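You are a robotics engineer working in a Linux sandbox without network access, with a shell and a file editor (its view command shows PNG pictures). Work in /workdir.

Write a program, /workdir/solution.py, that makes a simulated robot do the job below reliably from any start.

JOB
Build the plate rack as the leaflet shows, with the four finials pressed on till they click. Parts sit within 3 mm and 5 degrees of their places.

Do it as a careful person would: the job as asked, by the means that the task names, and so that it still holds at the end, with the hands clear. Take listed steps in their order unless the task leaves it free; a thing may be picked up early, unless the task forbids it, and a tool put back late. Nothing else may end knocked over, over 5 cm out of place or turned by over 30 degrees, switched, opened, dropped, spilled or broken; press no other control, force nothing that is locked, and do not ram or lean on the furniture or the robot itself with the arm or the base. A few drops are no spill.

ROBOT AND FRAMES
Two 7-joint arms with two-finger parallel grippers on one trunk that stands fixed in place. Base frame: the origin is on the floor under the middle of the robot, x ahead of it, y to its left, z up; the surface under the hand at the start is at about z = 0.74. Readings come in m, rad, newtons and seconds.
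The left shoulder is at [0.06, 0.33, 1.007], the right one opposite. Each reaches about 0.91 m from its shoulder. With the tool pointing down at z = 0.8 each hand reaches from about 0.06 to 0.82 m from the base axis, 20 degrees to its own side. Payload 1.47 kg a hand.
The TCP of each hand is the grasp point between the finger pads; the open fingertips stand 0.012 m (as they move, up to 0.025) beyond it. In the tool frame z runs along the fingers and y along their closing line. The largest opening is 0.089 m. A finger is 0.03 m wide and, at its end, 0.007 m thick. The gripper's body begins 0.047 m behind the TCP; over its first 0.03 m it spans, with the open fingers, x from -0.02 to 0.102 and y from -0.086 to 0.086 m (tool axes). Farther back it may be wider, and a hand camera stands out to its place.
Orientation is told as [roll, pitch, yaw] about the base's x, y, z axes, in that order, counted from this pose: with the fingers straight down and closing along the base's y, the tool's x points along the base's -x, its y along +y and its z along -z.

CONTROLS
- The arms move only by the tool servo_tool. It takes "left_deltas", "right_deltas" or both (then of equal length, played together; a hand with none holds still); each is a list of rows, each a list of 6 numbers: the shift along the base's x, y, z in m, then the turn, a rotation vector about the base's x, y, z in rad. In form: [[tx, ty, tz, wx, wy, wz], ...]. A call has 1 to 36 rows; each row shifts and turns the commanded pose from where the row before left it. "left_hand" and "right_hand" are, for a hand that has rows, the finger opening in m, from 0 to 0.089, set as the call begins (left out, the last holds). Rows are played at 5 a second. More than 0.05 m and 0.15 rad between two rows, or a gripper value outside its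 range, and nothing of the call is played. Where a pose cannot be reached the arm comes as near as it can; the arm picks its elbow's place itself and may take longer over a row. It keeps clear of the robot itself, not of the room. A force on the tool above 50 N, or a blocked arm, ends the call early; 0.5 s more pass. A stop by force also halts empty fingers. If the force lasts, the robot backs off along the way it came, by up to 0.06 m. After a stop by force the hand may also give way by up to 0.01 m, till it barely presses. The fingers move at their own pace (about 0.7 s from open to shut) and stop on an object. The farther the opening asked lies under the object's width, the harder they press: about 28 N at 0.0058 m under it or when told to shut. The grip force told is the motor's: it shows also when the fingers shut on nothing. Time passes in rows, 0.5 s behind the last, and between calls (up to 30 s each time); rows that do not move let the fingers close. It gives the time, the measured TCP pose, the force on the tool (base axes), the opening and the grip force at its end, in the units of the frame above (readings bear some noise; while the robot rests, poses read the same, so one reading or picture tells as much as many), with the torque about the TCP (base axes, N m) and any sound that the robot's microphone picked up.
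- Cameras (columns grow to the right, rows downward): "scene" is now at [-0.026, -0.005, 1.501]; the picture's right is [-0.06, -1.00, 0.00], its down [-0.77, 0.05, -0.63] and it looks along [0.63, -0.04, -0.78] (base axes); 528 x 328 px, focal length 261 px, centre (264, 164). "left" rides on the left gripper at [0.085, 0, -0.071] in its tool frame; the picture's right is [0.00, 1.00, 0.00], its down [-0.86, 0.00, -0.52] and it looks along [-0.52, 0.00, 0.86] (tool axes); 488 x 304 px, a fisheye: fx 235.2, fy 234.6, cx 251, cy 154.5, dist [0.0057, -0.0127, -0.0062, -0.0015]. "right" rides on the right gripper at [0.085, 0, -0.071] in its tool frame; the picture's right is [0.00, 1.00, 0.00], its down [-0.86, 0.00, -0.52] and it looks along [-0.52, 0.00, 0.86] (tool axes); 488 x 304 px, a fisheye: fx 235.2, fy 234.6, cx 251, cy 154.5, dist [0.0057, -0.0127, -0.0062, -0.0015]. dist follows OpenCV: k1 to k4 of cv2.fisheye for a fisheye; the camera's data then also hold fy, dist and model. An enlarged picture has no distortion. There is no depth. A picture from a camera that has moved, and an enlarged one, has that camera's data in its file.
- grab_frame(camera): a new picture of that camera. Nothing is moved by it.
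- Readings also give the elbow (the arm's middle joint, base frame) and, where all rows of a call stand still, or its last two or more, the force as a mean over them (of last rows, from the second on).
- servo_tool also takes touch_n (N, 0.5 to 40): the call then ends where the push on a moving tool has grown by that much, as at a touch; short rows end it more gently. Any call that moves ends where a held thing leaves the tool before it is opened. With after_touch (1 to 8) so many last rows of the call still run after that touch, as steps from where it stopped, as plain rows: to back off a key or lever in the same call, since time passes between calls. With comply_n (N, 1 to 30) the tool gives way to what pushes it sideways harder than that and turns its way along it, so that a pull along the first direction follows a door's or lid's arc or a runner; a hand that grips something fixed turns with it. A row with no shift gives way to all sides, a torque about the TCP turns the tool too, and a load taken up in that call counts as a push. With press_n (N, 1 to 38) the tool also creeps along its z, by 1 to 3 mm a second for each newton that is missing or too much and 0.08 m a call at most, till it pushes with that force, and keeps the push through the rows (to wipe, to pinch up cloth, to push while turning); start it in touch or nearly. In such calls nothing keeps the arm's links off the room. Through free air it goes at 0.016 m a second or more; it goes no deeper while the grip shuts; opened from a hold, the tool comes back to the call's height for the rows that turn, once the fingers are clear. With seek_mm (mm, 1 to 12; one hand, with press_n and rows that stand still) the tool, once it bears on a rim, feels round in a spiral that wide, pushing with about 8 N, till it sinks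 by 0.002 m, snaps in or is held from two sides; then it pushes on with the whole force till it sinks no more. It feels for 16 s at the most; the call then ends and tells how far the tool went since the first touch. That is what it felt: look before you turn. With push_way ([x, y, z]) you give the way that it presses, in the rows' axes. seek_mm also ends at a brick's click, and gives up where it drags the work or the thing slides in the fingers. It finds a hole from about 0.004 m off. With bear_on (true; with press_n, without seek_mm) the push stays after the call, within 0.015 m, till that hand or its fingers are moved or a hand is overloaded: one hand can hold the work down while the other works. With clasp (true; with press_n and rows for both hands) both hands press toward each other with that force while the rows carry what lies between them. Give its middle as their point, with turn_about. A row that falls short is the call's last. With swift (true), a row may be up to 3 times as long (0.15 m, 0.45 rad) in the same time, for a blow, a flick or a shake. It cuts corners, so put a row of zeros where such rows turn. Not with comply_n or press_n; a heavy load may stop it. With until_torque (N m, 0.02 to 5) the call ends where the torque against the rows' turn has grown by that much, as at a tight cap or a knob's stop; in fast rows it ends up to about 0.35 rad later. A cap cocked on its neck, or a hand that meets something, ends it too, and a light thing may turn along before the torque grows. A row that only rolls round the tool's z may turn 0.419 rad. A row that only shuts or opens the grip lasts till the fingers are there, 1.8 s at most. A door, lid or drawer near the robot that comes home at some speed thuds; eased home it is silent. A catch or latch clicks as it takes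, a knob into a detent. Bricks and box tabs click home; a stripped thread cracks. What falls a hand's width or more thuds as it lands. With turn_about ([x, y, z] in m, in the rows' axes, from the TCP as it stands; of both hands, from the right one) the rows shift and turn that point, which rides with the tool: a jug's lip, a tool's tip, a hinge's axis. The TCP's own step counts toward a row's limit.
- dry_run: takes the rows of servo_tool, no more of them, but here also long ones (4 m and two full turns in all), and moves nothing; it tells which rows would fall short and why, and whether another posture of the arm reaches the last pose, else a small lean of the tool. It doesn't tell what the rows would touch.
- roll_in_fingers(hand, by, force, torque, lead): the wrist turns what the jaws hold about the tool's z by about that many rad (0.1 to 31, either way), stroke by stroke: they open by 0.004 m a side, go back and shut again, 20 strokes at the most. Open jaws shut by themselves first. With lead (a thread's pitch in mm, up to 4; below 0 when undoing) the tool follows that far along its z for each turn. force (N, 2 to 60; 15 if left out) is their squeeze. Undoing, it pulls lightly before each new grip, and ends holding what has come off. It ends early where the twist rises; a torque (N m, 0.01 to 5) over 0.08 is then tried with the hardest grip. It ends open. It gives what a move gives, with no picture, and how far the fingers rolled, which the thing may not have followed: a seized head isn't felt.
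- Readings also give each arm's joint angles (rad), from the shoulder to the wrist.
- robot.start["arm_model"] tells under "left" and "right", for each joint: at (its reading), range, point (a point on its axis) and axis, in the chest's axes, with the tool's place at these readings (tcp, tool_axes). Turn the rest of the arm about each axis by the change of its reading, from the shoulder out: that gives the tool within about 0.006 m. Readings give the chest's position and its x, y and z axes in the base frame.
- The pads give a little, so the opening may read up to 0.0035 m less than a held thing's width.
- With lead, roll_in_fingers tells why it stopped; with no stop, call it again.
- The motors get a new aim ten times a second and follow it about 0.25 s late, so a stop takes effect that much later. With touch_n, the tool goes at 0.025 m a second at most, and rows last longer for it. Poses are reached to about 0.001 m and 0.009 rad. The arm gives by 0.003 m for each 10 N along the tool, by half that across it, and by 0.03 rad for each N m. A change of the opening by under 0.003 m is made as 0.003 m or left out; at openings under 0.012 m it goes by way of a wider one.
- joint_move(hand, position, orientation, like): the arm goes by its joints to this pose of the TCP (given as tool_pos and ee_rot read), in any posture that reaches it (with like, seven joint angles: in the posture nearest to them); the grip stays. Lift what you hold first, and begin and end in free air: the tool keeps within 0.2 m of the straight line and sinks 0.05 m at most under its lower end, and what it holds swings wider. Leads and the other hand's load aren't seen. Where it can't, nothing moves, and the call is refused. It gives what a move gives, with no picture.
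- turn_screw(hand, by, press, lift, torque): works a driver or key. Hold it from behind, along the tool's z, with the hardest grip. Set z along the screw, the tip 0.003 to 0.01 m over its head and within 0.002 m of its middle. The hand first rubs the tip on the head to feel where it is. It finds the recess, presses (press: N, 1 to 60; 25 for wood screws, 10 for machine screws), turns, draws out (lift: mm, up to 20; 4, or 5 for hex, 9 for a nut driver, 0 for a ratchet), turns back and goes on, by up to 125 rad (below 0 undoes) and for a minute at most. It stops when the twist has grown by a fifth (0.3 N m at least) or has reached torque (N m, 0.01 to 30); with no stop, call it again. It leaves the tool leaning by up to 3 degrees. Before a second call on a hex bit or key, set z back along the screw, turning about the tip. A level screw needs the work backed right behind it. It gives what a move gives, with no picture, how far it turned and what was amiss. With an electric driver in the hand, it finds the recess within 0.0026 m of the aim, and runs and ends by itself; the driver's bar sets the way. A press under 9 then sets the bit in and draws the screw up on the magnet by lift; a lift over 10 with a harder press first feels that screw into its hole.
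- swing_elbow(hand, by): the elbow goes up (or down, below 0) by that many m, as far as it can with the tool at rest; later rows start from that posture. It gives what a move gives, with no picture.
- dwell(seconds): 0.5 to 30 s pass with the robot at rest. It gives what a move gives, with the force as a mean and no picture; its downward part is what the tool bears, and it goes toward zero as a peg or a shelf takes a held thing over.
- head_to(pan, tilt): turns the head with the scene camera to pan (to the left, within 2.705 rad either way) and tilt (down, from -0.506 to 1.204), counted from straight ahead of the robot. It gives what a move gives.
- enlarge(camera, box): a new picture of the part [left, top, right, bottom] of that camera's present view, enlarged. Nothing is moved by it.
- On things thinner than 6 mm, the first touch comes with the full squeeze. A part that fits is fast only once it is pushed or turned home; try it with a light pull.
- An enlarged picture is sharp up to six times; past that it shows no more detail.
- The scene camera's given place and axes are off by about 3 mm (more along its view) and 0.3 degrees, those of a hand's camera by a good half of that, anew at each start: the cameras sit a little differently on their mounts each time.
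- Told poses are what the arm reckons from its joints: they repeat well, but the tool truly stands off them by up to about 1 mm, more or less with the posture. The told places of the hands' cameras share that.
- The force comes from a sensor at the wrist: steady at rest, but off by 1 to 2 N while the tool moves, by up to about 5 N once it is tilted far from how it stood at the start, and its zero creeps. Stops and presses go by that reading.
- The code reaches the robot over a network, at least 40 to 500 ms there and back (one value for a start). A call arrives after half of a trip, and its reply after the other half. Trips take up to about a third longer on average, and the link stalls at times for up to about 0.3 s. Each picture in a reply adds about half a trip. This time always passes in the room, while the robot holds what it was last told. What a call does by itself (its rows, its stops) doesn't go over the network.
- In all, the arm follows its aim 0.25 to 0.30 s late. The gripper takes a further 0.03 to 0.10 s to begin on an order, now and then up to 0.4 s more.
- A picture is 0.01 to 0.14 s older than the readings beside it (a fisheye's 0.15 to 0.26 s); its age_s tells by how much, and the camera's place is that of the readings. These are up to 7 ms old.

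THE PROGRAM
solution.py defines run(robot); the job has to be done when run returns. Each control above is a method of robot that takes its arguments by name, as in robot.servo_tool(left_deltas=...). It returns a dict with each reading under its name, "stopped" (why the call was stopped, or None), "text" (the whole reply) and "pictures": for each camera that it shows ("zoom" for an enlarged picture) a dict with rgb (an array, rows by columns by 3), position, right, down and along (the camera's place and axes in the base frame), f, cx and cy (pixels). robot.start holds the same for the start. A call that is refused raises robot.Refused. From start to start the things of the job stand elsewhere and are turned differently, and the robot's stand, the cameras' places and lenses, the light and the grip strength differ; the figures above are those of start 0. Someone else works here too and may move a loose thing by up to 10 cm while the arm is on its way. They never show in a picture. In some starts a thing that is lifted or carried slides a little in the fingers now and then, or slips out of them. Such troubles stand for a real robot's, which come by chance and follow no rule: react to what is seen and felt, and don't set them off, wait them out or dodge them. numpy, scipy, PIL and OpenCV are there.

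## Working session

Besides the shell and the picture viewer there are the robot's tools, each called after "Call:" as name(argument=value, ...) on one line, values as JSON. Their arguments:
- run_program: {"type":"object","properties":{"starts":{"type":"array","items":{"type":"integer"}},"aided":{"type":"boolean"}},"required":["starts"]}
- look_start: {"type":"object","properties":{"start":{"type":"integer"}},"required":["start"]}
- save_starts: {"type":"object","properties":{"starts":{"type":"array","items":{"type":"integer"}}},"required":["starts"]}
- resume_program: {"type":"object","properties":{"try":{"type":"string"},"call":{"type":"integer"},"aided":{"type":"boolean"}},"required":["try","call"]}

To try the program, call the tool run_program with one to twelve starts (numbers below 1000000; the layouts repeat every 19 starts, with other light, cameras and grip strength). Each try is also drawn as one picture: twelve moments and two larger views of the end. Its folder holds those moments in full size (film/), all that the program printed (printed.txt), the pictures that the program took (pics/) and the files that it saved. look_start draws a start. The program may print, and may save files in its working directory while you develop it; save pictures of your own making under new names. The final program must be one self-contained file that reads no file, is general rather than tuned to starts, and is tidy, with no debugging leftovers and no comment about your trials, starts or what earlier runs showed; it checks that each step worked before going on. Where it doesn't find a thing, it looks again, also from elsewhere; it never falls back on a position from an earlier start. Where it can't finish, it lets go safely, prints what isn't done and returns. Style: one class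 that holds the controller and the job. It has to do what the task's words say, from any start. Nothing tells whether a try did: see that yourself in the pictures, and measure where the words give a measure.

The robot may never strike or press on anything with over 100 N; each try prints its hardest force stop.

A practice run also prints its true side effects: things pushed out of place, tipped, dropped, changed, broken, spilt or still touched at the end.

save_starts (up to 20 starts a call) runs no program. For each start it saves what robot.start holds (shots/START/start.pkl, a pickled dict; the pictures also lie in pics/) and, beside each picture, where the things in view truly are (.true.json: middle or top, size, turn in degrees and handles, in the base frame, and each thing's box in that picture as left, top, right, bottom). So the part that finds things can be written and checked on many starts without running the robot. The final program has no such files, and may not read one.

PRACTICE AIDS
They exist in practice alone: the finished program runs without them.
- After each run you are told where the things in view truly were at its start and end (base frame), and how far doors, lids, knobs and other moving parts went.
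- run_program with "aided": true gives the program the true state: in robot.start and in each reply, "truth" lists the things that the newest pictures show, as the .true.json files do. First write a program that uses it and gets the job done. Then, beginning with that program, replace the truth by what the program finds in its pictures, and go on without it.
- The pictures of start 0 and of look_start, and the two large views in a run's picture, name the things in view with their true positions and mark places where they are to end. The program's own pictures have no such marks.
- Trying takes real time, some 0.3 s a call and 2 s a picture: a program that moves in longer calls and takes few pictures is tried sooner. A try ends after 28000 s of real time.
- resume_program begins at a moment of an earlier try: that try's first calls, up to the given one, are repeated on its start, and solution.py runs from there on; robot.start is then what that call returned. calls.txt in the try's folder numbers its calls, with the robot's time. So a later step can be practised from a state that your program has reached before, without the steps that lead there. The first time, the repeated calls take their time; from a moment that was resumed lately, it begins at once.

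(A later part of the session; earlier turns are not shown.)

```bash
cd /workdir && cat src/a_head.py src/b_ctrl.py
```

```text
"""Builds the plate rack: posts, rails, dowels, cap strips and finials, in the leaflet's order.

The head camera finds the parts. Their outlines are then fitted in close pictures, before each
grasp, in the hand and against the rack. Every step is felt, checked, and repeated if it failed.
Lengths are in metres. A pose is a 4x4 matrix in the robot's base frame; a part's own frame has
its origin in the middle of its underside, z up and x along its length.
"""
import itertools
from types import SimpleNamespace

import cv2
import numpy as np
from scipy.spatial.transform import Rotation

TABLE = 0.74
UP = np.array([0.0, 0.0, 1.0])
SIDE = {'left': 1, 'right': -1}
SHOULDER = {hand: np.array([0.06, 0.33 * side, 1.007]) for hand, side in SIDE.items()}
TOOL_AT_REST = np.diag([-1.0, 1.0, -1.0])
JOINTS_AT_REST = [-0.9, -0.6, 0.0, 2.35, 0.0, 1.4, -0.4]
# Above this height over the table nothing stands, not even a dowel on top of the rack.
HEADROOM = 0.27

# Boards: length, width, thickness, then their holes and the holes' chamfer.
BORE = 0.0067
PITCHES = (-0.125, -0.075, -0.025, 0.025, 0.075, 0.125)
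ROWS = (-0.05, 0.05)
BOARDS = {
    'base': ((0.29, 0.144, 0.022), list(itertools.product(PITCHES, ROWS)), 0.002),
    'rail': ((0.29, 0.028, 0.016), [(x, 0.0) for x in PITCHES], 0.0015),
    'strip': ((0.29, 0.028, 0.008), [(-0.125, 0.0), (0.125, 0.0)], 0.0015),
    'holder': ((0.19, 0.15, 0.026), [], 0.0),
    'batten': ((0.226, 0.016, 0.012), [], 0.0),
    'leaflet': ((0.44, 0.01, 0.31), [], 0.0),
}
# Turned parts: radius and height along the profile, from the foot up.
TURNED = {kind: np.array(profile) / 1000 for kind, profile in {
    'dowel': [(4.85, 0), (6.35, 1.5), (6.35, 113.5), (4.85, 115)],
    'post': [(4.85, 0), (6.35, 1.5), (6.35, 14), (12, 14), (12, 33), (9.35, 38), (11.2, 56.5),
             (9.35, 75), (12, 80), (12, 99), (6.35, 99), (6.35, 130.5), (4.85, 132)],
    'finial': [(11.2, 0), (11.2, 10), (12.3, 14.5), (11.5, 21), (7.4, 27), (0.5, 30)],
}.items()}
# The same as stacks of cylinders (radius, from, to), for clearance and for what hides what.
STACKS = {
    'dowel': [(0.00635, 0.0, 0.115)],
    'post': [(0.00635, 0.0, 0.132), (0.012, 0.014, 0.033), (0.01, 0.033, 0.08),
             (0.012, 0.08, 0.099)],
    'finial': [(0.011, 0.0, 0.022), (0.0075, 0.022, 0.027)],
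}
WIDTH = {'post': 0.0127, 'dowel': 0.0127, 'finial': 0.0246, 'rail': 0.028, 'strip': 0.028}
REVERSIBLE = ('dowel', 'rail', 'strip')
# Where a turned part can be gripped from the side: height, width, cost, angles to its axis.
SIDE_GRIPS = {
    'dowel': [(level, 0.0127, cost, (0.8, 1.1, 1.3, 1.57)) for level, cost in
              ((0.095, 0.0), (0.07, 0.1), (0.045, 0.2))],
    'post': [(0.116, 0.0127, 0.0, (0.8, 1.1, 1.3, 1.57)), (0.086, 0.024, 0.2, (1.1, 1.3, 1.57)),
             (0.022, 0.024, 0.4, (1.57, 2.0))],
    'finial': [(0.0145, 0.0246, 0.0, (1.15, 1.57, 2.0))],
}

COLOUR = {'base': 'wood', 'post': 'wood', 'rail': 'wood', 'dowel': 'wood', 'strip': 'walnut',
          'finial': 'walnut', 'holder': 'orange', 'batten': 'orange', 'leaflet': 'paper'}
TOW_OPENING = 0.043

# Where each part belongs, in the base's frame, in the leaflet's order.
SLOTS = {
    'post': [(x, y, 0.008) for x in (-0.125, 0.125) for y in ROWS],
    'rail': [(0.0, y, 0.107) for y in ROWS],
    'dowel': [(x, y, 0.008) for x in PITCHES[1:-1] for y in ROWS],
    'strip': [(0.0, y, 0.123) for y in ROWS],
    'finial': [(x, y, 0.131) for x in (-0.125, 0.125) for y in ROWS],
}
# How far above its place a part first meets the rack.
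ENTRY = {'post': 0.014, 'rail': 0.033, 'dowel': 0.115, 'strip': 0.017, 'finial': 0.009}
# Where the pegs wait, in the holder's frame.
POCKETS = [(kind, (x, y, z)) for kind, y, z in
           (('dowel', -0.048, 0.006), ('dowel', 0.0, 0.006), ('post', 0.048, 0.012))
           for x in (0.069, 0.023, -0.023, -0.069)]

# How far a camera may sit from its told place (shift, turn): as mounted, and once measured.
MOUNT_DOUBT = {'scene': np.array([3, 3, 6, 5, 5, 5]) / 1000,
               'left': np.array([2, 2, 3, 3, 3, 3]) / 1000,
               'right': np.array([2, 2, 3, 3, 3, 3]) / 1000}
MOUNT_PLAY = {camera: np.array([0.6, 0.6, 0.6, 1, 1, 1]) / 1000 for camera in MOUNT_DOUBT}
FIXED = 1e-5
# Doubts about a hold: its slide and swing, the rack's shift, and the share of outline to be found.
SURE_HOLD = (0.0015, 0.025, 0.0015, 0.5)
SHOWN_HOLD = (0.0015, 0.06, 0.0015, 0.65)
SLID_HOLD = (0.006, 0.15, 0.006, 0.5)
KNOWN_HOLDS = [(0.0003, 0.001, shift, 0.0) for shift in (0.0015, 0.006)]

# The map of the table: rows along x, columns along y.
CELL = 0.002
MAP_X, MAP_Y = np.arange(0.15, 1.1, CELL), np.arange(-0.8, 0.8, CELL)


def turn(vector):
    """Rotation matrix of a rotation vector."""
    return Rotation.from_rotvec(vector).as_matrix()


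def pose(position=(0, 0, 0), rotation=None):
    matrix = np.eye(4)
    matrix[:3, 3] = position
    if rotation is not None:
        matrix[:3, :3] = rotation
    return matrix


def squared(frame):
    """The pose with rounding errors taken out of its axes."""
    return pose(frame[:3, 3], Rotation.from_matrix(frame[:3, :3]).as_matrix())


def upright(position, yaw=0.0):
    return pose(position, turn(yaw * UP))


def inverse(frame):
    return np.linalg.inv(frame)


def apply(frame, points):
    return np.asarray(points) @ frame[:3, :3].T + frame[:3, 3]


def twist(step):
    """The pose given by six numbers: a shift and a rotation vector."""
    return pose(step[:3], turn(step[3:]))


def untwist(frame):
    return np.r_[frame[:3, 3], Rotation.from_matrix(frame[:3, :3]).as_rotvec()]


def yaw_of(frame):
    return np.arctan2(frame[1, 0], frame[0, 0])


def lean_of(frame):
    return np.arccos(np.clip(frame[2, 2], -1, 1))


def roll_of(frame):
    return wrap(np.arctan2(frame[2, 1], frame[2, 2]), np.pi)


def wrap(angle, period=2 * np.pi):
    return (angle + period / 2) % period - period / 2


def length(vectors):
    return np.linalg.norm(vectors, axis=-1)


def unit(vectors):
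    return vectors / length(vectors)[..., None]


def spread(start, stop, step):
    """Evenly spaced values about a step apart, half a step in from both ends."""
    count = max(1, round(abs(stop - start) / step))
    return start + (stop - start) * (np.arange(count) + 0.5) / count


def apart(first, second):
    """How much two poses differ; a radian counts as a tenth of a metre."""
    return length(untwist(inverse(first) @ second) * (1, 1, 1, 0.1, 0.1, 0.1))


def raised(frame, height):
    return pose(height * UP) @ frame


def off_kilter(thing):
    """Whether a part lies on its side or leans far."""
    return abs(roll_of(thing.pose)) > 1.15 if thing.kind in BOARDS else lean_of(thing.pose) > 0.3


def thing_at(kind, frame, state='loose'):
    return SimpleNamespace(kind=kind, pose=frame, state=state)


def tool_axes(heading, tilt=0.0):
    """Fingers down and leaning by tilt toward the heading, on whose side the camera rides."""
    return turn(heading * UP) @ turn([0, -tilt, 0]) @ np.diag([1.0, -1.0, -1.0])


def heading_of(tool):
    return np.arctan2(tool[0, 1], -tool[1, 1])


def between(start, goal, pace):
    """Tool poses from start to goal, turning the way that keeps the wrist within its range."""
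    headings = heading_of(start), heading_of(goal)
    first, last = (turn(-h * UP) @ end[:3, :3] for h, end in zip(headings, (start, goal)))
    tilt = Rotation.from_matrix(last @ first.T).as_rotvec()
    swing, shift = headings[1] - headings[0], goal[:3, 3] - start[:3, 3]
    count = int(np.ceil(max(length(shift) / pace, (abs(swing) + length(tilt)) / 0.13, 1)))
    return [pose(start[:3, 3] + share * shift,
                 turn((headings[0] + share * swing) * UP) @ turn(share * tilt) @ first)
            for share in np.arange(1, count + 1) / count]


def fingertip(opening):
    """How far the fingertips stand beyond the grasp point."""
    return np.interp(opening, (0, 0.013, 0.028, 0.04, 0.06, 0.089),
                     (0.0243, 0.0252, 0.0252, 0.0243, 0.0212, 0.0122))


def hand_solids(tool, opening):
    """The fingers in three steps each, the gripper's body and knuckles, its plug and its camera."""
    tip, gap, knuckle = fingertip(opening), opening / 2, 0.052 + 0.44 * opening
    steps = (0.007, tip - 0.011, tip), (0.012, tip - 0.04, tip - 0.011), (0.02, -0.047, tip - 0.04)
    spans = [((-0.015, 0.015), (side * gap, side * (gap + thick)), (back, front))
             for thick, back, front in steps for side in (1, -1)]
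    spans += [((-0.024, 0.024), (-0.052, 0.052), (-0.08, -0.047)),
              ((-0.008, 0.008), (-knuckle, knuckle), (-0.077, -0.038)),
              ((-0.038, 0.038), (-0.052, 0.052), (-0.25, -0.08)),
              ((-0.057, -0.03), (-0.016, 0.016), (-0.117, -0.082)),
              ((0.03, 0.104), (-0.016, 0.016), (-0.125, -0.06))]
    return [(tool @ pose(np.mean(span, 1)), np.ptp(span, axis=1) / 2, False) for span in spans]


def wrist_of(hand, tool):
    """Where the arm's wrist is, which stands off the tool's axis on the shoulder's side."""
    axis = tool[:3, 2]
    outward = unit((tool[:3, 3] - 0.247 * axis - SHOULDER[hand]) * (1, 1, 0)) + 0.2 * UP
    return tool[:3, 3] - 0.247 * axis - 0.076 * unit(outward - (outward @ axis) * axis)


def stretch(hand, tool):
    """How far the wrist is from the shoulder; the arm is straight at 0.649."""
    axis = tool[:3, 2]
    arm = tool[:3, 3] - 0.247 * axis - SHOULDER[hand]
    return np.hypot(arm @ axis, length(arm - (arm @ axis) * axis) - 0.076)


def bearing(hand, frame):
    away = frame[:3, 3] - SHOULDER[hand]
    return np.arctan2(away[1], away[0])


def reachable(hand, tool):
    """Whether the arm takes the tool there, clear of the trunk and of the other arm at rest."""
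    if not (0.2 < stretch(hand, tool) < 0.636 and tool[2, 2] < -0.1 and abs(heading_of(tool)) < 2.6
            and abs(heading_of(tool) - bearing(hand, tool)) < 2.0):
        return False
    wrist = wrist_of(hand, tool)
    return (SIDE[hand] * tool[1, 3] > 0.05 - 0.7 * tool[0, 3]
            and (wrist[0] > 0.17 or SIDE[hand] * wrist[1] > 0.45))


def grips(kind):
    """Ways to hold a part: the tool's pose in its frame, the width held, and how unhandy it is.

    The usual ones come from above; the others are for parts that lie on their sides.
    """
    def hold(axes, point, cost, across=0.0, width=WIDTH[kind], usual=False):
        return SimpleNamespace(pose=pose(point - axes @ (across, 0, fingertip(width)), axes),
                               width=width, cost=cost + (not usual), usual=usual)

    if kind in BOARDS:
        thick = BOARDS[kind][0][2]
        ways = [(tilt, along, 1.5 * tilt + 3 * abs(along + 0.03) + 6 * max(abs(along) - 0.06, 0))
                for tilt in (0, 0.25, 0.45) for along in np.arange(-0.12, 0.121, 0.015)]
        levels = {'rail': ((0.003, 0),), 'strip': ((-0.002, 0), (0.001, 0.15))}[kind]
        return ([hold(tool_axes(0, tilt), (along, 0, level + 0.012 * np.sin(tilt)), cost + extra,
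                      usual=-0.1 < along < 0.08) for tilt, along, cost in ways for level, extra in levels]
                + [hold(turn([-np.pi / 2, 0, 0]) @ tool_axes(0, tilt), (along, 0.012 * np.sin(tilt), thick / 2),
                        cost, width=thick) for tilt, along, cost in ways])
    if kind == 'finial':
        above = [hold(tool_axes(0, tilt), (0.007 * np.sin(tilt), 0, 0.0145 - 0.007 * np.cos(tilt)),
                      tilt, -0.007 * tilt, usual=True) for tilt in (0, 0.2, 0.4, 0.6, 0.8)]
    else:
        level, across = {'post': (0.111, -0.005), 'dowel': (0.106, -0.007)}[kind]
        above = [hold(tool_axes(0, tilt), (0, 0, level), abs(tilt - 0.35), across, usual=True)
                 for tilt in (0.35, 0.5, 0.65, 0.2)]
    radius = TURNED[kind][:, 0].max()
    return above + [hold(tool_axes(0, side * tilt), (side * (radius - air - 0.015 * abs(np.cos(tilt))), 0, level),
                         cost + 150 * air + 0.3 * abs(tilt - 1.1) + 0.2 * (side < 0), width=width)
                    for level, width, cost, tilts in SIDE_GRIPS[kind] for tilt in tilts
                    for side in (1, -1) for air in (0.0005, 0.002)]


def twins(kind, frame, heading):
    """The poses at which a part looks just the same; one of them faces the heading."""
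    if kind in BOARDS:
        spins = (0, np.pi)
    else:
        toward = frame[:3, :3].T @ (turn(heading * UP)[:, 0] if abs(frame[2, 2]) > 0.95 else -UP)
        spins = np.arctan2(toward[1], toward[0]) + np.arange(16) * np.pi / 8
    spun = [frame @ upright((0, 0, 0), spin) for spin in spins]
    return spun + [twin @ flip_of(kind) for twin in spun if kind in REVERSIBLE and frame[2, 2] < 0.8]


def skin(solid, step):
    """Points all over a solid's surface."""
    frame, half, is_round = solid
    axes = [np.linspace(-h, h, 2 + int(2 * h / step)) for h in half]
    if is_round:
        return apply(frame, [(half[0] * np.cos(a), half[0] * np.sin(a), z)
                             for a in np.arange(8) * np.pi / 4 for z in axes[2]])
    grid = np.stack(np.meshgrid(*axes), -1).reshape(-1, 3)
    return apply(frame, grid[(abs(grid) > half - 1e-9).any(1)])


def solids(kind, frame):
    """A part as boxes and cylinders: (pose of the middle, half sizes, is it round)."""
    if kind in BOARDS:
        half = np.array(BOARDS[kind][0]) / 2
        return [(frame @ pose(half * UP), half, False)]
    return [(frame @ pose((low + high) / 2 * UP), np.array([r, r, (high - low) / 2]), True)
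            for r, low, high in STACKS[kind]]


def middle_of(kind):
    """The middle of a part, in its own frame."""
    return UP * (BOARDS[kind][0][2] if kind in BOARDS else TURNED[kind][-1, 1]) / 2


def centre_of(thing):
    return apply(thing.pose, middle_of(thing.kind))


def about_middle(kind, rotation):
    """Turns a part about its own middle."""
    return pose(middle_of(kind), rotation) @ pose(-middle_of(kind))


def flip_of(kind):
    return about_middle(kind, turn([np.pi, 0, 0]))


def lowest(kind, frame):
    """The height of a part's lowest point."""
    if kind in BOARDS:
        return corners(solids(kind, frame)[0])[:, 2].min()
    return frame[2, 3] + (TURNED[kind] @ (-np.sin(lean_of(frame)), frame[2, 2])).min()


def corners(solid):
    frame, half, is_round = solid
    if is_round:
        ring = [(np.cos(a), np.sin(a)) for a in np.arange(8) * np.pi / 4]
    else:
        ring = [(1, 1), (1, -1), (-1, -1), (-1, 1)]
    return apply(frame, half * [(x, y, z) for x, y in ring for z in (-1, 1)])


def distance(points, solid):
    """Signed distance of points from a solid."""
    frame, half, is_round = solid
    local = (points - frame[:3, 3]) @ frame[:3, :3]
    over = abs(local) - half
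    if is_round:
        over = np.stack([length(local[..., :2]) - half[0], over[..., 2]], -1)
    return length(np.maximum(over, 0)) + np.minimum(over.max(-1), 0)


def crossing(points, eye, solid, grow=0.0):
    """The share of the way from each point to the eye at which it leaves a solid, or zero."""
    frame, half, is_round = solid
    half = half + grow
    start = (points - frame[:3, 3]) @ frame[:3, :3]
    ray = (eye - points) @ frame[:3, :3] + 1e-12
    ends = np.stack([(-half - start) / ray, (half - start) / ray])
    enter, leave = ends.min(0).max(-1), ends.max(0).min(-1)
    if is_round:
        square = (ray[..., :2] ** 2).sum(-1)
        middle = -(start[..., :2] * ray[..., :2]).sum(-1) / square
        chord = middle ** 2 - ((start[..., :2] ** 2).sum(-1) - half[0] ** 2) / square
        chord = np.sign(chord) * np.sqrt(abs(chord))
        enter, leave = np.maximum(enter, middle - chord), np.minimum(leave, middle + chord)
    return leave * ((leave > enter) & (enter < 1) & (leave > 0))


def hidden(points, eye, solid, grow):
    """Which points the solid, grown by that much, hides from the eye."""
    return crossing(points, eye, solid, grow) * length(eye - points) > 3 * max(grow, 0)


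def turned_outline(profile, eye, step):
    """Points and tangents of the silhouette of a profile turned about z."""
    run = np.diff(np.r_[[(0, profile[0, 1])], profile, [(0, profile[-1, 1])]], axis=0)
    off_axis, bearing = length(eye[:2]), np.arctan2(eye[1], eye[0])
    points, tangents = [], []
    for k, (r, z) in enumerate(profile):
        angle = spread(0, 2 * np.pi, step / r)
        facing = [rise * (off_axis * np.cos(angle - bearing) - r) - out * (eye[2] - z) > 0
                  for out, rise in run[k:k + 2]]
        convex = run[k, 0] * run[k + 1, 1] > run[k, 1] * run[k + 1, 0]
        for a in angle[(facing[0] != facing[1]) & convex]:
            points.append((r * np.cos(a), r * np.sin(a), z))
            tangents.append((-np.sin(a), np.cos(a), 0))
        out, rise = run[k + 1]
        if rise > step and abs(r + out / rise * (eye[2] - z)) < off_axis:
            limb = np.arccos((r + out / rise * (eye[2] - z)) / off_axis)
            for a in (bearing - limb, bearing + limb):
                radial = np.array([np.cos(a), np.sin(a), 0])
                for share in spread(0, 1, step / rise):
                    points.append((r + share * out) * radial + (z + share * rise) * UP)
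                    tangents.append((out * radial + rise * UP) / np.hypot(out, rise))
    return points, tangents


def board_outline(kind, eye, step):
    """Points and tangents of a board's visible edges and of the rims of its holes."""
    size, holes, chamfer = BOARDS[kind]
    half = np.array(size) / 2
    from_middle = eye - half * UP
    points, tangents = [], []
    for axis, signs in itertools.product(range(3), itertools.product((-1, 1), repeat=2)):
        across = [k for k in range(3) if k != axis]
        if (from_middle[across] * signs > half[across]).any():
            for along in spread(-half[axis], half[axis], 2 * step):
                points.append(np.insert(half[across] * signs, axis, along) + half * UP)
                tangents.append(np.eye(3)[axis])
    face = np.sign(from_middle[2])
    for hole, a in itertools.product(holes, spread(0, 2 * np.pi, min(step / BORE, 0.5))):
        radial = np.array([np.cos(a), np.sin(a), 0])
        sight = from_middle - (*hole, face * half[2])
        if sight @ radial < face * sight[2]:
            rim = BORE * radial + face * (half[2] - chamfer) * UP
        else:
            rim = (BORE + chamfer) * radial + face * half[2] * UP
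        points.append(rim + (*hole, half[2]))
        tangents.append((-radial[1], radial[0], 0))
    return points, tangents


def outline(kind, frame, eye, step):
    """Where a part at that pose shows edges to the eye: points and tangents."""
    eye = apply(inverse(frame), eye)
    if kind in BOARDS:
        points, tangents = board_outline(kind, eye, step)
    else:
        points, tangents = turned_outline(TURNED[kind], eye, step)
    return (apply(frame, np.reshape(points, (-1, 3))),
            np.reshape(tangents, (-1, 3)) @ frame[:3, :3].T)


def cell_of(points):
    """The rows and columns of the table's map at which points lie."""
    cells = np.round((points[..., :2] - (MAP_X[0], MAP_Y[0])) / CELL).astype(int)
    return np.clip(cells[..., 0], 0, len(MAP_X) - 1), np.clip(cells[..., 1], 0, len(MAP_Y) - 1)


def project(view, points):
    """Pixels of points in an undistorted picture, and their depths."""
    local = (points - view.pose[:3, 3]) @ view.pose[:3, :3]
    depth = np.maximum(local[..., 2], 1e-3)
    return view.f * local[..., :2] / depth[..., None] + view.centre, depth


def pixel_motion(view, points, frame):
    """How the points' pixels move with a small twist of a frame that carries them: N x 2 x 6."""
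    local = (points - view.pose[:3, 3]) @ view.pose[:3, :3]
    axes = view.pose[:3, :3].T
    slope = axes[:2] - local[:, :2, None] / local[:, 2, None, None] * axes[2]
    slope = slope @ frame[:3, :3] * (view.f / local[:, 2, None, None])
    lever = apply(inverse(frame), points)
    return np.concatenate([slope, np.cross(lever[:, None], slope)], 2)


def sample(image, pixels):
    pixels = pixels.astype(np.float32)
    return cv2.remap(image, pixels[..., 0], pixels[..., 1], cv2.INTER_LINEAR,
                     borderMode=cv2.BORDER_REPLICATE)


def blur(image, sigma):
    return cv2.GaussianBlur(image, (0, 0), sigma)


class RackBuilder:
    """Drives both arms and the cameras, keeps a model of the table, and does the job."""

    def __init__(self, robot):
        self.robot = robot
        self.now = dict(robot.start)
        self.lens = dict(robot.start['pictures'])
        self.aim = {hand: self.tool(hand) for hand in SIDE}
        self.eye = {hand: inverse(self.tool(hand)) @ self.told_pose(self.lens[hand]) for hand in SIDE}
        self.mount = {camera: np.zeros(6) for camera in MOUNT_DOUBT}
        self.palette = {}
        self.random = np.random.default_rng(0)
        self.table = TABLE
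        self.table_edge = 0.0
        self.table_top = None
        self.bare = None
        self.top = None
        self.last_seen = {}
        self.lost = set()
        self.unrest = 0.0
        self.shunned = []
        self.skins = {}
        self.site = None
        self.things = []
        self.base = None
        self.held = None
        self.clicked = False
        self.working = None

    # ------------------------------------------------------------------ moving

    def call(self, control, **arguments):
        reply = getattr(self.robot, control)(**arguments)
        self.now.update(reply)
        self.clicked |= any(sound in reply['text'] for sound in ('snap', 'click'))
        return reply

    def tool(self, hand):
        """The measured pose of a hand's grasp point."""
        axes = Rotation.from_euler('xyz', self.now[hand + '_ee_rot']).as_matrix() @ TOOL_AT_REST
        return pose(self.now[hand + '_tool_pos'], axes)

    def opening(self, hand):
        return self.now[hand + '_opening']

    def force(self, hand):
        return np.array(self.now[hand + '_ft_force'])

    def move(self, hand, *legs, grip=None, rest=0, **options):
        """Plays legs of (goal, step length). Returns why it stopped early, if it did."""
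        path = [self.aim[hand]]
        for goal, pace in legs:
            path += between(path[-1], goal, pace)
        path += [path[-1]] * rest
        if grip is not None:
            options[hand + '_hand'] = float(grip)
        for first in range(0, len(path) - 1, 36):
            poses = path[first:first + 37]
            rows = [[*(b[:3, 3] - a[:3, 3]), *untwist(pose((0, 0, 0), b[:3, :3] @ a[:3, :3].T))[3:]]
                    for a, b in zip(poses, poses[1:])]
            reply = self.call('servo_tool', **{hand + '_deltas': np.array(rows).tolist()}, **options)
            self.aim[hand] = poses[-1].copy()
            if reply['stopped']:
                self.stop_on(hand, poses)
            self.carry(hand)
            if reply['stopped']:
                return reply['stopped']
        return None

    def stop_on(self, hand, poses):
        """Takes the place where the tool was stopped on its way as the commanded pose."""
        tool = self.tool(hand)
        way = [step for a, b in zip(poses, poses[1:]) for step in between(a, b, 0.0003)]
        nearest = min(way, key=lambda step: apart(tool, step))
        self.aim[hand] = nearest if length(nearest[:3, 3] - tool[:3, 3]) < 0.003 else tool

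    def carry(self, hand):
        """Keeps a held part with its hand in the model, and notices when it is gone."""
        if self.held is None or self.held.hand != hand:
            return
        self.held.pose = self.tool(hand) @ self.held.grip
        if self.opening(hand) < self.held.width / 2 or 'left the tool' in str(self.now['stopped']):
            part, self.held = self.held, None
            self.forget(part)
            raise RuntimeError(f'a {part.kind} slipped out of the fingers')

    def glide(self, hand, *goals, pace=0.04, grip=None):
        """Moves through free air, comes to rest, and checks that the tool got there."""
        for _ in range(3):
            stopped = self.move(hand, *[(goal, pace) for goal in goals], grip=grip, rest=2)
            if stopped and 'left the tool' not in stopped:
                raise RuntimeError(f'the {hand} arm was stopped: {stopped}')
            miss = untwist(inverse(goals[-1]) @ self.tool(hand))
            if length(miss[:3]) < 0.0016 and length(miss[3:]) < 0.015:
                return
            if not stopped:
                goals = goals[-1:]
            self.aim[hand] = self.tool(hand)
        self.shunned.append((hand, goals[-1]))
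        raise RuntimeError(f'the {hand} hand did not reach its place')

    def feel(self, hand, *legs, force=4.0):
        """Moves until the tool is pushed back with that force. Returns the way still to go."""
        self.move(hand, *legs, touch_n=force)
        return length(legs[-1][0][:3, 3] - self.tool(hand)[:3, 3])

    def set_grip(self, hand, opening):
        self.move(hand, grip=opening, rest=1)
        if opening > 0 and abs(self.opening(hand) - opening) > 0.003:
            self.move(hand, rest=3)

    def let_go(self, hand, opening):
        part, self.held = self.held, None
        part.state = 'loose'
        self.set_grip(hand, opening)

    @staticmethod
    def rest_pose(hand):
        return pose((0.25, 0.56 * SIDE[hand], 1.05), tool_axes(0.5 * SIDE[hand]))

    def unfold(self, hand):
        """Swings an arm to its side, elbow up and camera outward."""
        rest = self.rest_pose(hand)
        angles = Rotation.from_matrix(rest[:3, :3] @ TOOL_AT_REST).as_euler('xyz')
        self.call('joint_move', hand=hand, position=rest[:3, 3].tolist(),
                  orientation=angles.tolist(), like=JOINTS_AT_REST)
        self.aim[hand] = self.tool(hand)
        self.carry(hand)

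    def is_wound(self, hand):
        """Whether the upper arm has rolled far, as it does in time over many moves."""
        return abs(self.now[hand + '_joint angles'][2]) > 1.0

    def use(self, hand):
        """Gives the table to one hand, or to none. An idle or wound arm goes to its side."""
        last = self.working
        if last is not None and (last != hand or (self.held is None and self.is_wound(last))):
            rest = self.rest_pose(last)
            self.move(last, *[(step, 0.04) for step in self.route(last, rest)], rest=2)
            if self.is_wound(last) or apart(self.tool(last), rest) > 0.01:
                self.unfold(last)
        self.working = hand

    # ------------------------------------------------------------------ taking pictures

    @staticmethod
    def told_pose(picture):
        axes = np.array([picture['right'], picture['down'], picture['along']], float).T
        return squared(pose(picture['position'], axes))

    def hand_screens(self, camera):
        """The parts of the robot that can stand in a camera's way."""
        screens = []
        for hand in SIDE:
            tool = self.tool(hand)
            own = hand_solids(tool, self.opening(hand))
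            wrist, elbow = wrist_of(hand, tool), np.array(self.now[hand + '_elbow'])
            wrist_ball = (tool @ pose(-0.25 * UP), np.array([0.06, 0.06, 0.06]), True)
            axes = Rotation.align_vectors([elbow - wrist], [UP])[0].as_matrix()
            forearm = (pose((wrist + elbow) / 2, axes),
                       np.array([0.08, 0.08, length(elbow - wrist) / 2 + 0.05]), True)
            knuckles = [(tool @ pose((0, s * (0.025 + self.opening(hand) / 2), -0.035)),
                         np.array([0.02, 0.022, 0.025]), False) for s in (1, -1)]
            screens += knuckles + (own[:8] if camera == hand else own + [wrist_ball, forearm])
        return screens

    def look(self, camera, points):
        """An enlarged picture that takes in these points."""
        lens = self.lens[camera]
        size = np.array(lens['rgb'].shape[1::-1])
        eye = self.tool(camera) @ self.eye[camera] if camera in SIDE else self.told_pose(lens)
        local = apply(inverse(eye), points)
        off_axis = length(local[:, :2]) + 1e-9
        if camera in SIDE:
            scale, shape = np.arctan2(off_axis, local[:, 2]) / off_axis, np.ones(2)
        else:
            scale, shape = 1 / local[:, 2], size / size[1]
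        pixels = np.clip(lens['f'] * local[:, :2] * scale[:, None] + (lens['cx'], lens['cy']), 0, size)
        half = shape * np.clip((np.ptp(pixels, axis=0) / shape).max() / 2 + 5, 32, size[1] / 2)
        middle = np.clip((pixels.min(0) + pixels.max(0)) / 2, half, size - half)
        box = np.round(np.r_[middle - half, middle + half]).astype(int).tolist()
        return self.view_of(camera, self.robot.enlarge(camera=camera, box=box)['pictures']['zoom'])

    def look_at(self, camera, things, margin=0.01):
        points = np.concatenate([corners((frame, half + margin, is_round)) for thing in things
                                 for frame, half, is_round in solids(thing.kind, thing.pose)])
        return self.look(camera, points)
```

```bash
cd /workdir && cat src/c_fit.py src/d_find.py
```

```text
    # ------------------------------------------------------------------ fitting outlines

    def view_of(self, camera, picture):
        """An enlarged picture with its camera's corrected pose, and the hands as they stood."""
        told = self.told_pose(picture)
        return SimpleNamespace(
            camera=camera, told=told, pose=told @ twist(self.mount[camera]), f=picture['f'],
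            centre=np.array([picture['cx'], picture['cy']]) - 0.5, maps={},
            rgb=blur(np.asarray(picture['rgb'], np.float32), 0.7), screens=self.hand_screens(camera))

    def edge_points(self, view, things):
        """The things' outline points that the view shows, with their normals in the picture."""
        eye = view.pose[:3, 3]
        points, tangents, owners = [], [], []
        for k, thing in enumerate(things):
            step = np.clip(5 * length(thing.pose[:3, 3] - eye) / view.f, 0.0012, 0.004)
            where, along = outline(thing.kind, thing.pose, eye, step)
            points.append(where)
            tangents.append(along)
            owners.append(np.full(len(where), k))
        points, tangents, owners = map(np.concatenate, (points, tangents, owners))
        pixels, depth = project(view, points)
        along = project(view, points + 1e-4 * tangents)[0] - pixels
        keep = ((pixels > 6) & (pixels < np.array(view.rgb.shape[1::-1]) - 7)).all(1)
        keep &= (depth > 0.03) & (length(along) * depth / view.f > 2e-5)
        for solid in view.screens:
            keep[keep] = ~hidden(points[keep], eye, solid, 0.0005)
        for other in self.things:
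            own = np.array([other is thing for thing in things])[owners]
            for solid in solids(other.kind, other.pose):
                for among, grow in ((keep & ~own, 0.0004), (keep & own, -0.0007)):
                    if among.any() and (grow > 0 or solid[2]):
                        keep[among] = ~hidden(points[among], eye, solid, grow)
        along = along[keep] / length(along[keep])[:, None]
        return SimpleNamespace(points=points[keep], pixels=pixels[keep],
                               normals=along[:, ::-1] * (1, -1),
                               unit=np.maximum(0.8, 0.00025 * view.f / depth[keep]))

    @staticmethod
    def edge_maps(view, reach):
        """For twelve directions, how much of an edge lies within that many pixels."""
        if 0 not in view.maps:
            level = blur(view.rgb.mean(2), 4)[..., None] + 25
            gx = cv2.Sobel(view.rgb, -1, 1, 0) / (8 * level)
            gy = cv2.Sobel(view.rgb, -1, 0, 1) / (8 * level)
            xx, xy, yy = (blur((a * b).mean(2), 1.2) for a, b in ((gx, gx), (gx, gy), (gy, gy)))
            across = [np.sqrt(abs(xx * c * c + 2 * xy * c * s + yy * s * s))
                      for c, s in ((np.cos(a), np.sin(a)) for a in np.arange(12) * np.pi / 12)]
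            excess = [np.maximum(across[k] - 1.5 * across[k - 6], 0) for k in range(12)]
            view.maps[0] = np.array([e / (e + 0.012) for e in excess], np.float32)
        if reach not in view.maps:
            disc = cv2.getStructuringElement(cv2.MORPH_ELLIPSE, (reach | 1, reach | 1))
            view.maps[reach] = np.array([blur(cv2.dilate(m, disc), reach / 2)
                                         for m in view.maps[0]])
        return view.maps[reach]

    def search(self, views, group):
        """Moves a group to the pose within its doubt that puts its outline on the most edges."""
        sigma = np.r_[group.sigma, np.zeros(2 * len(views))]
        seen = []
        for k, view in enumerate(views):
            edge = self.edge_points(view, group.things)
            if len(edge.points) >= 8:
                few = slice(None, None, 1 + len(edge.points) // 250)
                motion = np.zeros((len(edge.points[few]), 2, len(sigma)))
                motion[..., :6] = pixel_motion(view, edge.points[few], group.frame)
                motion[..., 6 + 2 * k:8 + 2 * k] = np.eye(2)
                sigma[6 + 2 * k:8 + 2 * k] = (len(views) > 1) * 2 * np.median(edge.unit)
                angle = np.arctan2(edge.normals[few, 1], edge.normals[few, 0])
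                seen.append((view, edge.pixels[few], motion,
                             np.round(angle * 12 / np.pi).astype(int) % 12))
        if not seen:
            return
        best, width = np.zeros((1, len(sigma))), 1.0
        for count in (3000, 1200, 1000, 800, 600, 600):
            tries = best[self.random.integers(len(best), size=count)]
            tries = np.r_[best, tries + width * self.random.normal(size=tries.shape)]
            score = -0.004 * (tries ** 2).sum(1)
            for view, pixels, motion, direction in seen:
                scatter = 0.3 * width * np.sqrt(((motion * sigma) ** 2).sum((1, 2)).mean())
                maps = self.edge_maps(view, int(2 ** np.clip(np.round(np.log2(scatter)), 0, 4)))
                x, y = np.moveaxis(pixels[..., None] + motion @ (tries * sigma).T + 0.5, 1, 0)
                x = np.clip(x, 0, maps.shape[2] - 1).astype(int)
                y = np.clip(y, 0, maps.shape[1] - 1).astype(int)
                score += maps[direction[:, None], y, x].mean(0) / len(seen)
            best, width = tries[np.argsort(-score)[:30]], width * 0.45
        self.shift_group(group, best[0, :6] * group.sigma)

    def match(self, view, group, window):
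        """Pairs the group's outline points with the nearest clear edges of the picture."""
        edge = self.edge_points(view, group.things)
        if len(edge.points) < 8:
            return None
        steps = np.arange(-2 * window - 2, 2 * window + 3) / 2
        across = edge.normals * edge.unit[:, None]
        line = edge.pixels[:, None] + steps[:, None] * across[:, None]
        colour = np.mean([sample(view.rgb, line + side * edge.normals[:, None, ::-1] * (1, -1))
                          for side in (-1.5, 0, 1.5)], 0)
        change = length(colour[:, 2:] - colour[:, :-2]) / (colour.mean((1, 2))[:, None] + 25)
        before, at, after = change[:, :-2], change[:, 1:-1], change[:, 2:]
        merit = at / (at + 0.15) * ((at >= before) & (at > after))
        pick = (np.arange(len(at)), (merit / (1 + (steps[2:-2] / window) ** 2)).argmax(1))
        bend = np.minimum(before[pick] - 2 * at[pick] + after[pick], -1e-6)
        offset = steps[2:-2][pick[1]] + np.clip((before[pick] - after[pick]) / bend / 4, -0.3, 0.3)
        return SimpleNamespace(
            view=view, group=group, local=apply(inverse(group.frame), edge.points),
            target=edge.pixels + offset[:, None] * across, normals=edge.normals / edge.unit[:, None],
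            trust=np.clip(merit[pick] * 5 - 0.4, 0, 1), miss=offset)

    @staticmethod
    def group(things, sigma, frame=None):
        """Things that move as one, with the doubt about each of the six motions of a frame."""
        frame = things[0].pose.copy() if frame is None else frame
        return SimpleNamespace(things=things, frame=frame, start=frame, sigma=np.array(sigma),
                               quality=0.0, count=0, support=0)

    @staticmethod
    def shift_group(group, step):
        moved = group.frame @ twist(step)
        for thing in group.things:
            thing.pose = squared(moved @ inverse(group.frame) @ thing.pose)
        group.frame = moved

    def adjust(self, matches, groups, mounts, doubt, tolerance):
        """One robust least-squares step for the groups' poses and the cameras' mounts."""
        cameras = list(mounts)
        sigma = np.concatenate([g.sigma for g in groups] + [doubt[c] for c in cameras])
        off = np.concatenate([untwist(inverse(g.start) @ g.frame) for g in groups]
                             + [mounts[c] - self.mount[c] for c in cameras])
        normal, pull = np.diag(sigma ** -2.0), -off / sigma ** 2
        for m in matches:
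            points = apply(m.group.frame, m.local)
            m.miss = ((m.target - project(m.view, points)[0]) * m.normals).sum(1)
            slope = np.zeros((len(points), len(sigma) // 6, 6))
            own = [g is m.group for g in groups].index(True)
            for column, frame, sign in ((own, m.group.frame, 1),
                                        (len(groups) + cameras.index(m.view.camera), m.view.pose, -1)):
                slope[:, column] = sign * np.einsum('ni,nij->nj', m.normals,
                                                    pixel_motion(m.view, points, frame))
            slope = slope.reshape(len(points), -1)
            weight = m.trust / (1 + (m.miss / tolerance) ** 2) ** 2 * min(1, 100 / len(points))
            normal += slope.T @ (weight[:, None] * slope)
            pull += slope.T @ (weight * m.miss)
        steps = np.linalg.solve(normal, pull).reshape(-1, 6)
        for group, step in zip(groups, steps):
            self.shift_group(group, step)
        for camera, step in zip(cameras, steps[len(groups):]):
            mounts[camera] = mounts[camera] + step
        for m in matches:
            m.view.pose = m.view.told @ twist(mounts[m.view.camera])

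    def fit(self, views, groups, search=True):
        """Fits groups of things to the views; each group's quality is the share of it found."""
        mounts = {view.camera: self.mount[view.camera] for view in views}
        for view in views:
            view.pose = view.told @ twist(mounts[view.camera])
        for group in groups if search else ():
            self.search(views, group)
        matches = []
        for window in (6, 4, 3, 2):
            matches = [self.match(view, group, window) for view in views for group in groups]
            matches = [m for m in matches if m]
            for tolerance in (window, window / 2, window / 2):
                self.adjust(matches, groups, mounts, MOUNT_PLAY, tolerance)
        for group in groups:
            own = [m for m in matches if m.group is group]
            group.quality, group.count = self.agreement(own)
            group.support = sum(self.agreement([m])[0] > 0.55 for m in own)
            if group.things[0].kind in ('base', 'rail') and self.is_off_by_a_hole(views, group):
                group.quality = 0.0
        return matches

    @staticmethod
    def agreement(matches):
        """The share of the outline points that lie on an edge, and how many points there are."""
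        found = [m.trust * (abs(m.miss) < 1.2) for m in matches if m]
        count = sum(map(len, found))
        return sum(map(sum, found)) / max(count, 20), count

    def is_off_by_a_hole(self, views, group):
        """Whether a drilled board would fit better one hole farther along."""
        along = group.frame[:3, :3].T @ group.things[0].pose[:3, 0] * (PITCHES[1] - PITCHES[0])
        rivals = []
        for step in (np.r_[along, 0, 0, 0], np.r_[-along, 0, 0, 0]):
            self.shift_group(group, step)
            rivals.append(self.agreement([self.match(view, group, 2) for view in views])[0])
            self.shift_group(group, -step)
        return max(rivals) > group.quality

    # ------------------------------------------------------------------ finding things

    def all_of(self, *kinds, state=None):
        return [thing for thing in self.things if thing.kind in kinds and state in (None, thing.state)]

    def forget(self, thing):
        self.things = [other for other in self.things if other is not thing]
        self.last_seen[thing.kind] = thing.pose

    @staticmethod
    def tints(rgb):
        """Redness, yellowness and brightness, on a log scale."""
        logs = np.log(rgb + 6)
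        return np.stack([logs[..., 0] - logs[..., 1], logs[..., 1] - logs[..., 2], logs.mean(-1)], -1)

    def colours(self, rgb, camera):
        """Masks of the pixels that have the colour of each material."""
        table, wood_redness = self.palette.get(camera, self.palette['scene'])
        red, yellow, light = np.moveaxis((self.tints(rgb) - table) / (wood_redness, wood_redness, 1), -1, 0)
        return {'table': (red < 0.35) & (abs(yellow) < 0.3),
                'paper': (red > 0.3) & (red < 0.75) & (yellow < 0) & (light > 0.1),
                'orange': (red > 1.1) & (yellow > 0.6),
                'wood': (red > 0.72) & (red < 1.35) & (yellow < 0.5) & (light > 0.1),
                'walnut': (red > 1.25) & (yellow < 0.75) & (light < 0.2)}

    def top_view(self, views):
        """The head camera's views laid onto the table, sorted into colours."""
        level = self.table + 0.02
        grid = np.stack(np.broadcast_arrays(MAP_X[:, None], MAP_Y, level), -1)
        rgb, seen = np.zeros(grid.shape, np.float32), np.zeros(grid.shape[:2], bool)
        for view in sorted(views, key=lambda view: view.f):
            pixels = project(view, grid)[0]
            inside = ((pixels > 1) & (pixels < np.array(view.rgb.shape[1::-1]) - 2)).all(-1)
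            rgb[inside] = sample(view.rgb, pixels)[inside]
            seen |= inside
        top = SimpleNamespace(views=views, eye=views[0].pose[:3, 3], level=level)
        seen &= ~self.shadow(top, views[0].screens)
        if 'scene' not in self.palette:
            middle = self.tints(rgb[seen & (abs(grid[..., 0] - 0.6) < 0.25) & (abs(grid[..., 1]) < 0.5)])
            green = middle[:, 0] < np.percentile(middle[:, 0], 10) + 0.04
            self.palette['scene'] = [np.median(middle[green], 0), 0.175]
        vars(top).update({name: mask & seen for name, mask in self.colours(rgb, 'scene').items()})
        return top

    @staticmethod
    def along_sight(top, points, level):
        """Where the lines of sight to these points cross a level."""
        return top.eye + (points - top.eye) * ((level - top.eye[2]) / (points[..., 2:] - top.eye[2]))

    def shadow(self, top, bodies):
        """The cells of the top view that these solids cover."""
        mask = np.zeros((len(MAP_X), len(MAP_Y)), np.uint8)
        for frame, half, is_round in bodies:
            points = corners((frame, half + 0.002, is_round))
            points[:, 2] = np.minimum(points[:, 2], top.eye[2] - 0.01)
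            cells = (self.along_sight(top, points, top.level)[:, 1::-1] - (MAP_Y[0], MAP_X[0])) / CELL
            cv2.fillConvexPoly(mask, cv2.convexHull(np.round(cells).astype(np.int32)), 1)
        return mask > 0

    def unexplained(self, top, mask):
        """The part of a mask that lies over the table and that no known thing covers."""
        known = [solid for thing in self.things for solid in solids(thing.kind, thing.pose)]
        return mask & ~self.shadow(top, known) & self.table_top

    def best_overlay(self, top, mask, weigh, radius, yaws, level):
        """The score and pose at which a pattern of weights covers the most of a mask."""
        steps = np.arange(-round(radius / CELL), round(radius / CELL) + 1) * CELL
        x, y = np.meshgrid(steps, steps, indexing='ij')
        best = (-1.0, None)
        for yaw in yaws:
            weights = weigh(x * np.cos(yaw) + y * np.sin(yaw), y * np.cos(yaw) - x * np.sin(yaw))
            weights = (weights / weights[weights > 0].sum()).astype(np.float32)
            score = cv2.filter2D(mask.astype(np.float32), -1, weights, borderType=cv2.BORDER_CONSTANT)
            row, column = np.unravel_index(score.argmax(), score.shape)
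            if score[row, column] > best[0]:
                spot = self.along_sight(top, np.array([MAP_X[row], MAP_Y[column], top.level]), level)
                best = (score[row, column], upright(spot, yaw))
        return best

    def find_board(self, top, kind, mask, level, yaws=np.radians(np.arange(0, 180, 3))):
        """The pose of the best match for a board whose top lies at that level, or None."""
        (long, wide, thick), holes, _ = BOARDS[kind]

        def weigh(x, y):
            outside = np.maximum(abs(x) - long / 2, abs(y) - wide / 2)
            weights = np.where(outside < 0, 1.0, -0.7 * (outside < 0.012))
            for hole_x, hole_y in holes:
                weights[np.hypot(x - hole_x, y - hole_y) < BORE] = -1
            return weights

        score, frame = self.best_overlay(top, self.unexplained(top, mask), weigh,
                                         np.hypot(long, wide) / 2 + 0.015, yaws, level)
        return raised(frame, -thick) if score > 0.25 else None

    def adopt(self, views, guesses, sigma, need, pivot=np.eye(4)):
        """Fits each guess (a list of things) and keeps the best one if it is really there."""
        known, best = self.things, None
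        for things in guesses:
            self.things = known + things
            group = self.group(things, sigma, things[0].pose @ pivot)
            self.fit(views, [group])
            if group.quality > (best.quality if best else need):
                best = group
        self.things = known + (best.things if best else [])
        return best

    def find_base(self, top):
        """Finds the base, with all that has been built on it."""
        rack = self.rack() if self.base else [thing_at('base', upright((0, 0, 0), np.pi / 2), 'built')]
        self.things = [thing for thing in self.things if thing.state not in ('built', 'started')]
        frame = self.find_board(top, 'base', top.wood, self.table + 0.022)
        if frame is not None:
            yaw = yaw_of(rack[0].pose)
            move = upright(frame[:3, 3], wrap(yaw_of(frame) - yaw, np.pi) + yaw) @ inverse(rack[0].pose)
            for thing in rack:
                thing.pose = move @ thing.pose
            if self.adopt(top.views, [rack], (0.004, 0.004, FIXED, FIXED, FIXED, 0.03), 0.45):
                self.base = rack[0]
                return
        self.things += rack * (self.base is not None)
        raise RuntimeError('the base is not to be seen')

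    def find_holder(self, top):
        """Finds the peg holder, full of pegs, and which way round it stands."""
        frame = self.find_board(top, 'holder', top.orange, self.table + 0.013)
        if frame is not None:
            frames = [upright((*frame[:2, 3], self.table), yaw_of(frame) + flip) for flip in (0, np.pi)]
            guesses = [[thing_at('holder', frame, 'fixed')]
                       + [thing_at(kind, frame @ pose(spot), 'stored') for kind, spot in POCKETS]
                       for frame in frames]
            self.adopt(top.views, guesses, (0.008, 0.012, FIXED, FIXED, FIXED, 0.03), 0.3)

    def find_battens(self, top):
        def weigh(x, y):
            outside = np.maximum(abs(x) - 0.113, abs(abs(y) - 0.084) - 0.008)
            return np.where(outside < 0, 1.0, -0.3 * (outside < 0.02))

        score, frame = self.best_overlay(top, self.unexplained(top, top.orange), weigh, 0.17,
                                         np.radians(np.arange(0, 180, 5)), self.table + 0.01)
        if score > 0.05:
            pair = [thing_at('batten', frame @ pose((0, y, -0.01)), 'fixed') for y in (-0.084, 0.084)]
            self.adopt(top.views, [pair], (0.012, 0.003, FIXED, FIXED, FIXED, 0.01), 0.0)

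    def find_leaflet(self, top):
        """The leaflet is only an obstacle: a sheet that leans back from its lower edge."""
        def weigh(x, y):
            return np.where((abs(x) < 0.217) & (y > 0) & (y < 0.03), 1.0,
                            -1.0 * ((abs(x) < 0.25) & (abs(y) < 0.03)))

        score, frame = self.best_overlay(top, top.paper & (MAP_X[:, None] > 0.55), weigh, 0.26,
                                         np.radians(np.arange(-130, -49, 3)), self.table)
        if score > 0.2:
            self.things.append(thing_at('leaflet', frame @ pose(rotation=turn([-0.55, 0, 0])), 'fixed'))

    def find_bar(self, top, kind):
        """Finds a rail or a strip, which may lie on the battens, off them, or askew on one."""
        mask = top.wood if kind == 'rail' else top.walnut
        frame = self.find_board(top, kind, mask, self.table + 0.008 + BOARDS[kind][0][2])
        if frame is None:
            return None
        guesses = [[thing_at(kind, frame @ about_middle(kind, turn([roll, 0, 0])))]
                   for roll in (0, -0.7, 0.7)]
        return self.adopt(top.views, guesses, (0.005, 0.003, 0.003, 0.15, 0.03, 0.025), 0.4)

    def blobs(self, top, mask, smallest, largest):
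        """The patches of a mask with an area in that range, each as points on the map's level."""
        mask = cv2.morphologyEx(self.unexplained(top, mask).astype(np.uint8), cv2.MORPH_OPEN,
                                np.ones((3, 3), np.uint8))
        count, labels, stats, _ = cv2.connectedComponentsWithStats(mask)
        for label in np.argsort(-stats[1:, cv2.CC_STAT_AREA]) + 1:
            if smallest < stats[label, cv2.CC_STAT_AREA] * CELL ** 2 < largest:
                rows, columns = np.nonzero(labels == label)
                yield np.c_[MAP_X[rows], MAP_Y[columns], np.full(len(rows), top.level)]

    def find_finials(self, top):
        for blob in self.blobs(top, top.walnut | top.orange, 0.00012, 0.002):
            spot = self.along_sight(top, blob.mean(0), self.table + 0.014)
            if len(self.all_of('finial')) < 4:
                self.adopt(top.views, [[thing_at('finial', raised(pose(spot), -0.014))]],
                           (0.006, 0.006, FIXED, FIXED, FIXED, FIXED), 0.55)

    def find_missing(self, top):
        """Looks in a top view for everything that the model lacks."""
        if not self.all_of('leaflet'):
            self.find_leaflet(top)
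        if not self.all_of('holder'):
            self.find_holder(top)
        for kind in ('rail', 'strip'):
            while len(self.all_of(kind)) < 2 and self.find_bar(top, kind):
                pass
        if not self.all_of('batten'):
            self.find_battens(top)
        self.find_finials(top)

    def map_table(self, top):
        """Notes the table's outline, its near edge and where it is bare."""
        table = cv2.morphologyEx(top.table.astype(np.uint8), cv2.MORPH_CLOSE, np.ones((13, 13), np.uint8))
        row = (table[:, abs(MAP_Y) < 0.15].mean(1) > 0.7).argmax()
        self.table_edge = self.along_sight(top, np.array([MAP_X[row], 0, top.level]), self.table)[0] + 0.015
        self.bare = cv2.distanceTransform(table, cv2.DIST_L2, 3) * CELL
        patches = cv2.findContours(np.uint8(self.bare > 0.015), cv2.RETR_EXTERNAL, cv2.CHAIN_APPROX_SIMPLE)[0]
        rim = cv2.convexHull(np.concatenate([p for p in patches if cv2.contourArea(p) * CELL ** 2 > 0.02]))
        inside = cv2.dilate(cv2.fillConvexPoly(np.zeros_like(table), rim, 1), np.ones((11, 11), np.uint8))
        self.table_top = (inside > 0) & (MAP_X[:, None] > self.table_edge)

    def survey(self):
        """Looks over the whole table with the head camera, both arms aside."""
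        self.use(None)
        self.lens['scene'] = self.robot.grab_frame(camera='scene')['pictures']['scene']
        views = [self.view_of('scene', self.lens['scene'])]
        for near, far in ((0.3, 0.62), (0.56, 0.98)):
            for middle in (0.42, 0.0, -0.42):
                views.append(self.look('scene', [(x, middle + y, self.table)
                                                 for x in (near, far) for y in (-0.23, 0.23)]))
        top = self.top_view(views)
        top.views = views[1:]
        self.top = top
        self.map_table(top)
        if self.base is None or not self.refit(top.views, self.rack_group(0.005)):
            self.find_base(top)
        self.check_known(top.views)
        if self.site is None:
            self.find_missing(top)

    def rack(self):
        return [self.base] + [thing for thing in self.things
                              if thing.state in ('built', 'started') and thing is not self.base]

    def rack_group(self, doubt=0.002):
        return self.group(self.rack(), (doubt, doubt, FIXED, FIXED, FIXED, 5 * doubt))

    def loose_group(self, part):
        """A loose part with the freedom that its way of lying leaves it."""
        if part.kind in BOARDS:
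            return self.group([part], (0.006, 0.003, 0.006, 0.08, 0.03, 0.015))
        if part.state == 'stored':
            return self.group([part], (0.0015, 0.0015, 0.0003, 0.008, 0.008, FIXED))
        swing = (0.2 if part.kind == 'finial' else 0.03) if off_kilter(part) else FIXED
        return self.group([part], (0.004, 0.004, FIXED, FIXED, FIXED, swing), pose(centre_of(part)))

    def seat_group(self, part, doubt):
        """A part in its slot, of which only the height is in doubt, and a bar's slope."""
        slope = 5 * doubt if part.kind in BOARDS else 0.003
        return self.group([part], (0.0003, 0.0003, doubt, 0.003, slope, FIXED))

    def refit(self, views, group, need=0.5):
        """Fits a group anew. Returns if it is there, or None if too little of it is in view."""
        poses = [thing.pose for thing in group.things]
        self.fit(views, [group])
        if group.count >= 20 and group.quality > need:
            return True
        for thing, frame in zip(group.things, poses):
            thing.pose = frame
        return False if group.count >= 20 else None

    def check_known(self, views):
        """Refits what the model holds, and forgets the loose things that are no longer there."""
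        for holder in self.all_of('holder'):
            pegs = self.all_of('post', 'dowel', state='stored')
            self.refit(views, self.group([holder] + pegs, (0.004, 0.004, FIXED, FIXED, FIXED, 0.01)))
        if self.all_of('batten'):
            self.refit(views, self.group(self.all_of('batten'), (0.004, 0.004, FIXED, FIXED, FIXED, 0.01)))
        for part in self.all_of(*SLOTS, state='loose'):
            swing = 0.02 if part.kind in BOARDS or off_kilter(part) else FIXED
            slid = self.group([part], (0.004, 0.004, FIXED, FIXED, FIXED, swing), pose(centre_of(part)))
            if self.refit(views, slid, 0.65) is False:
                self.forget(part)
```

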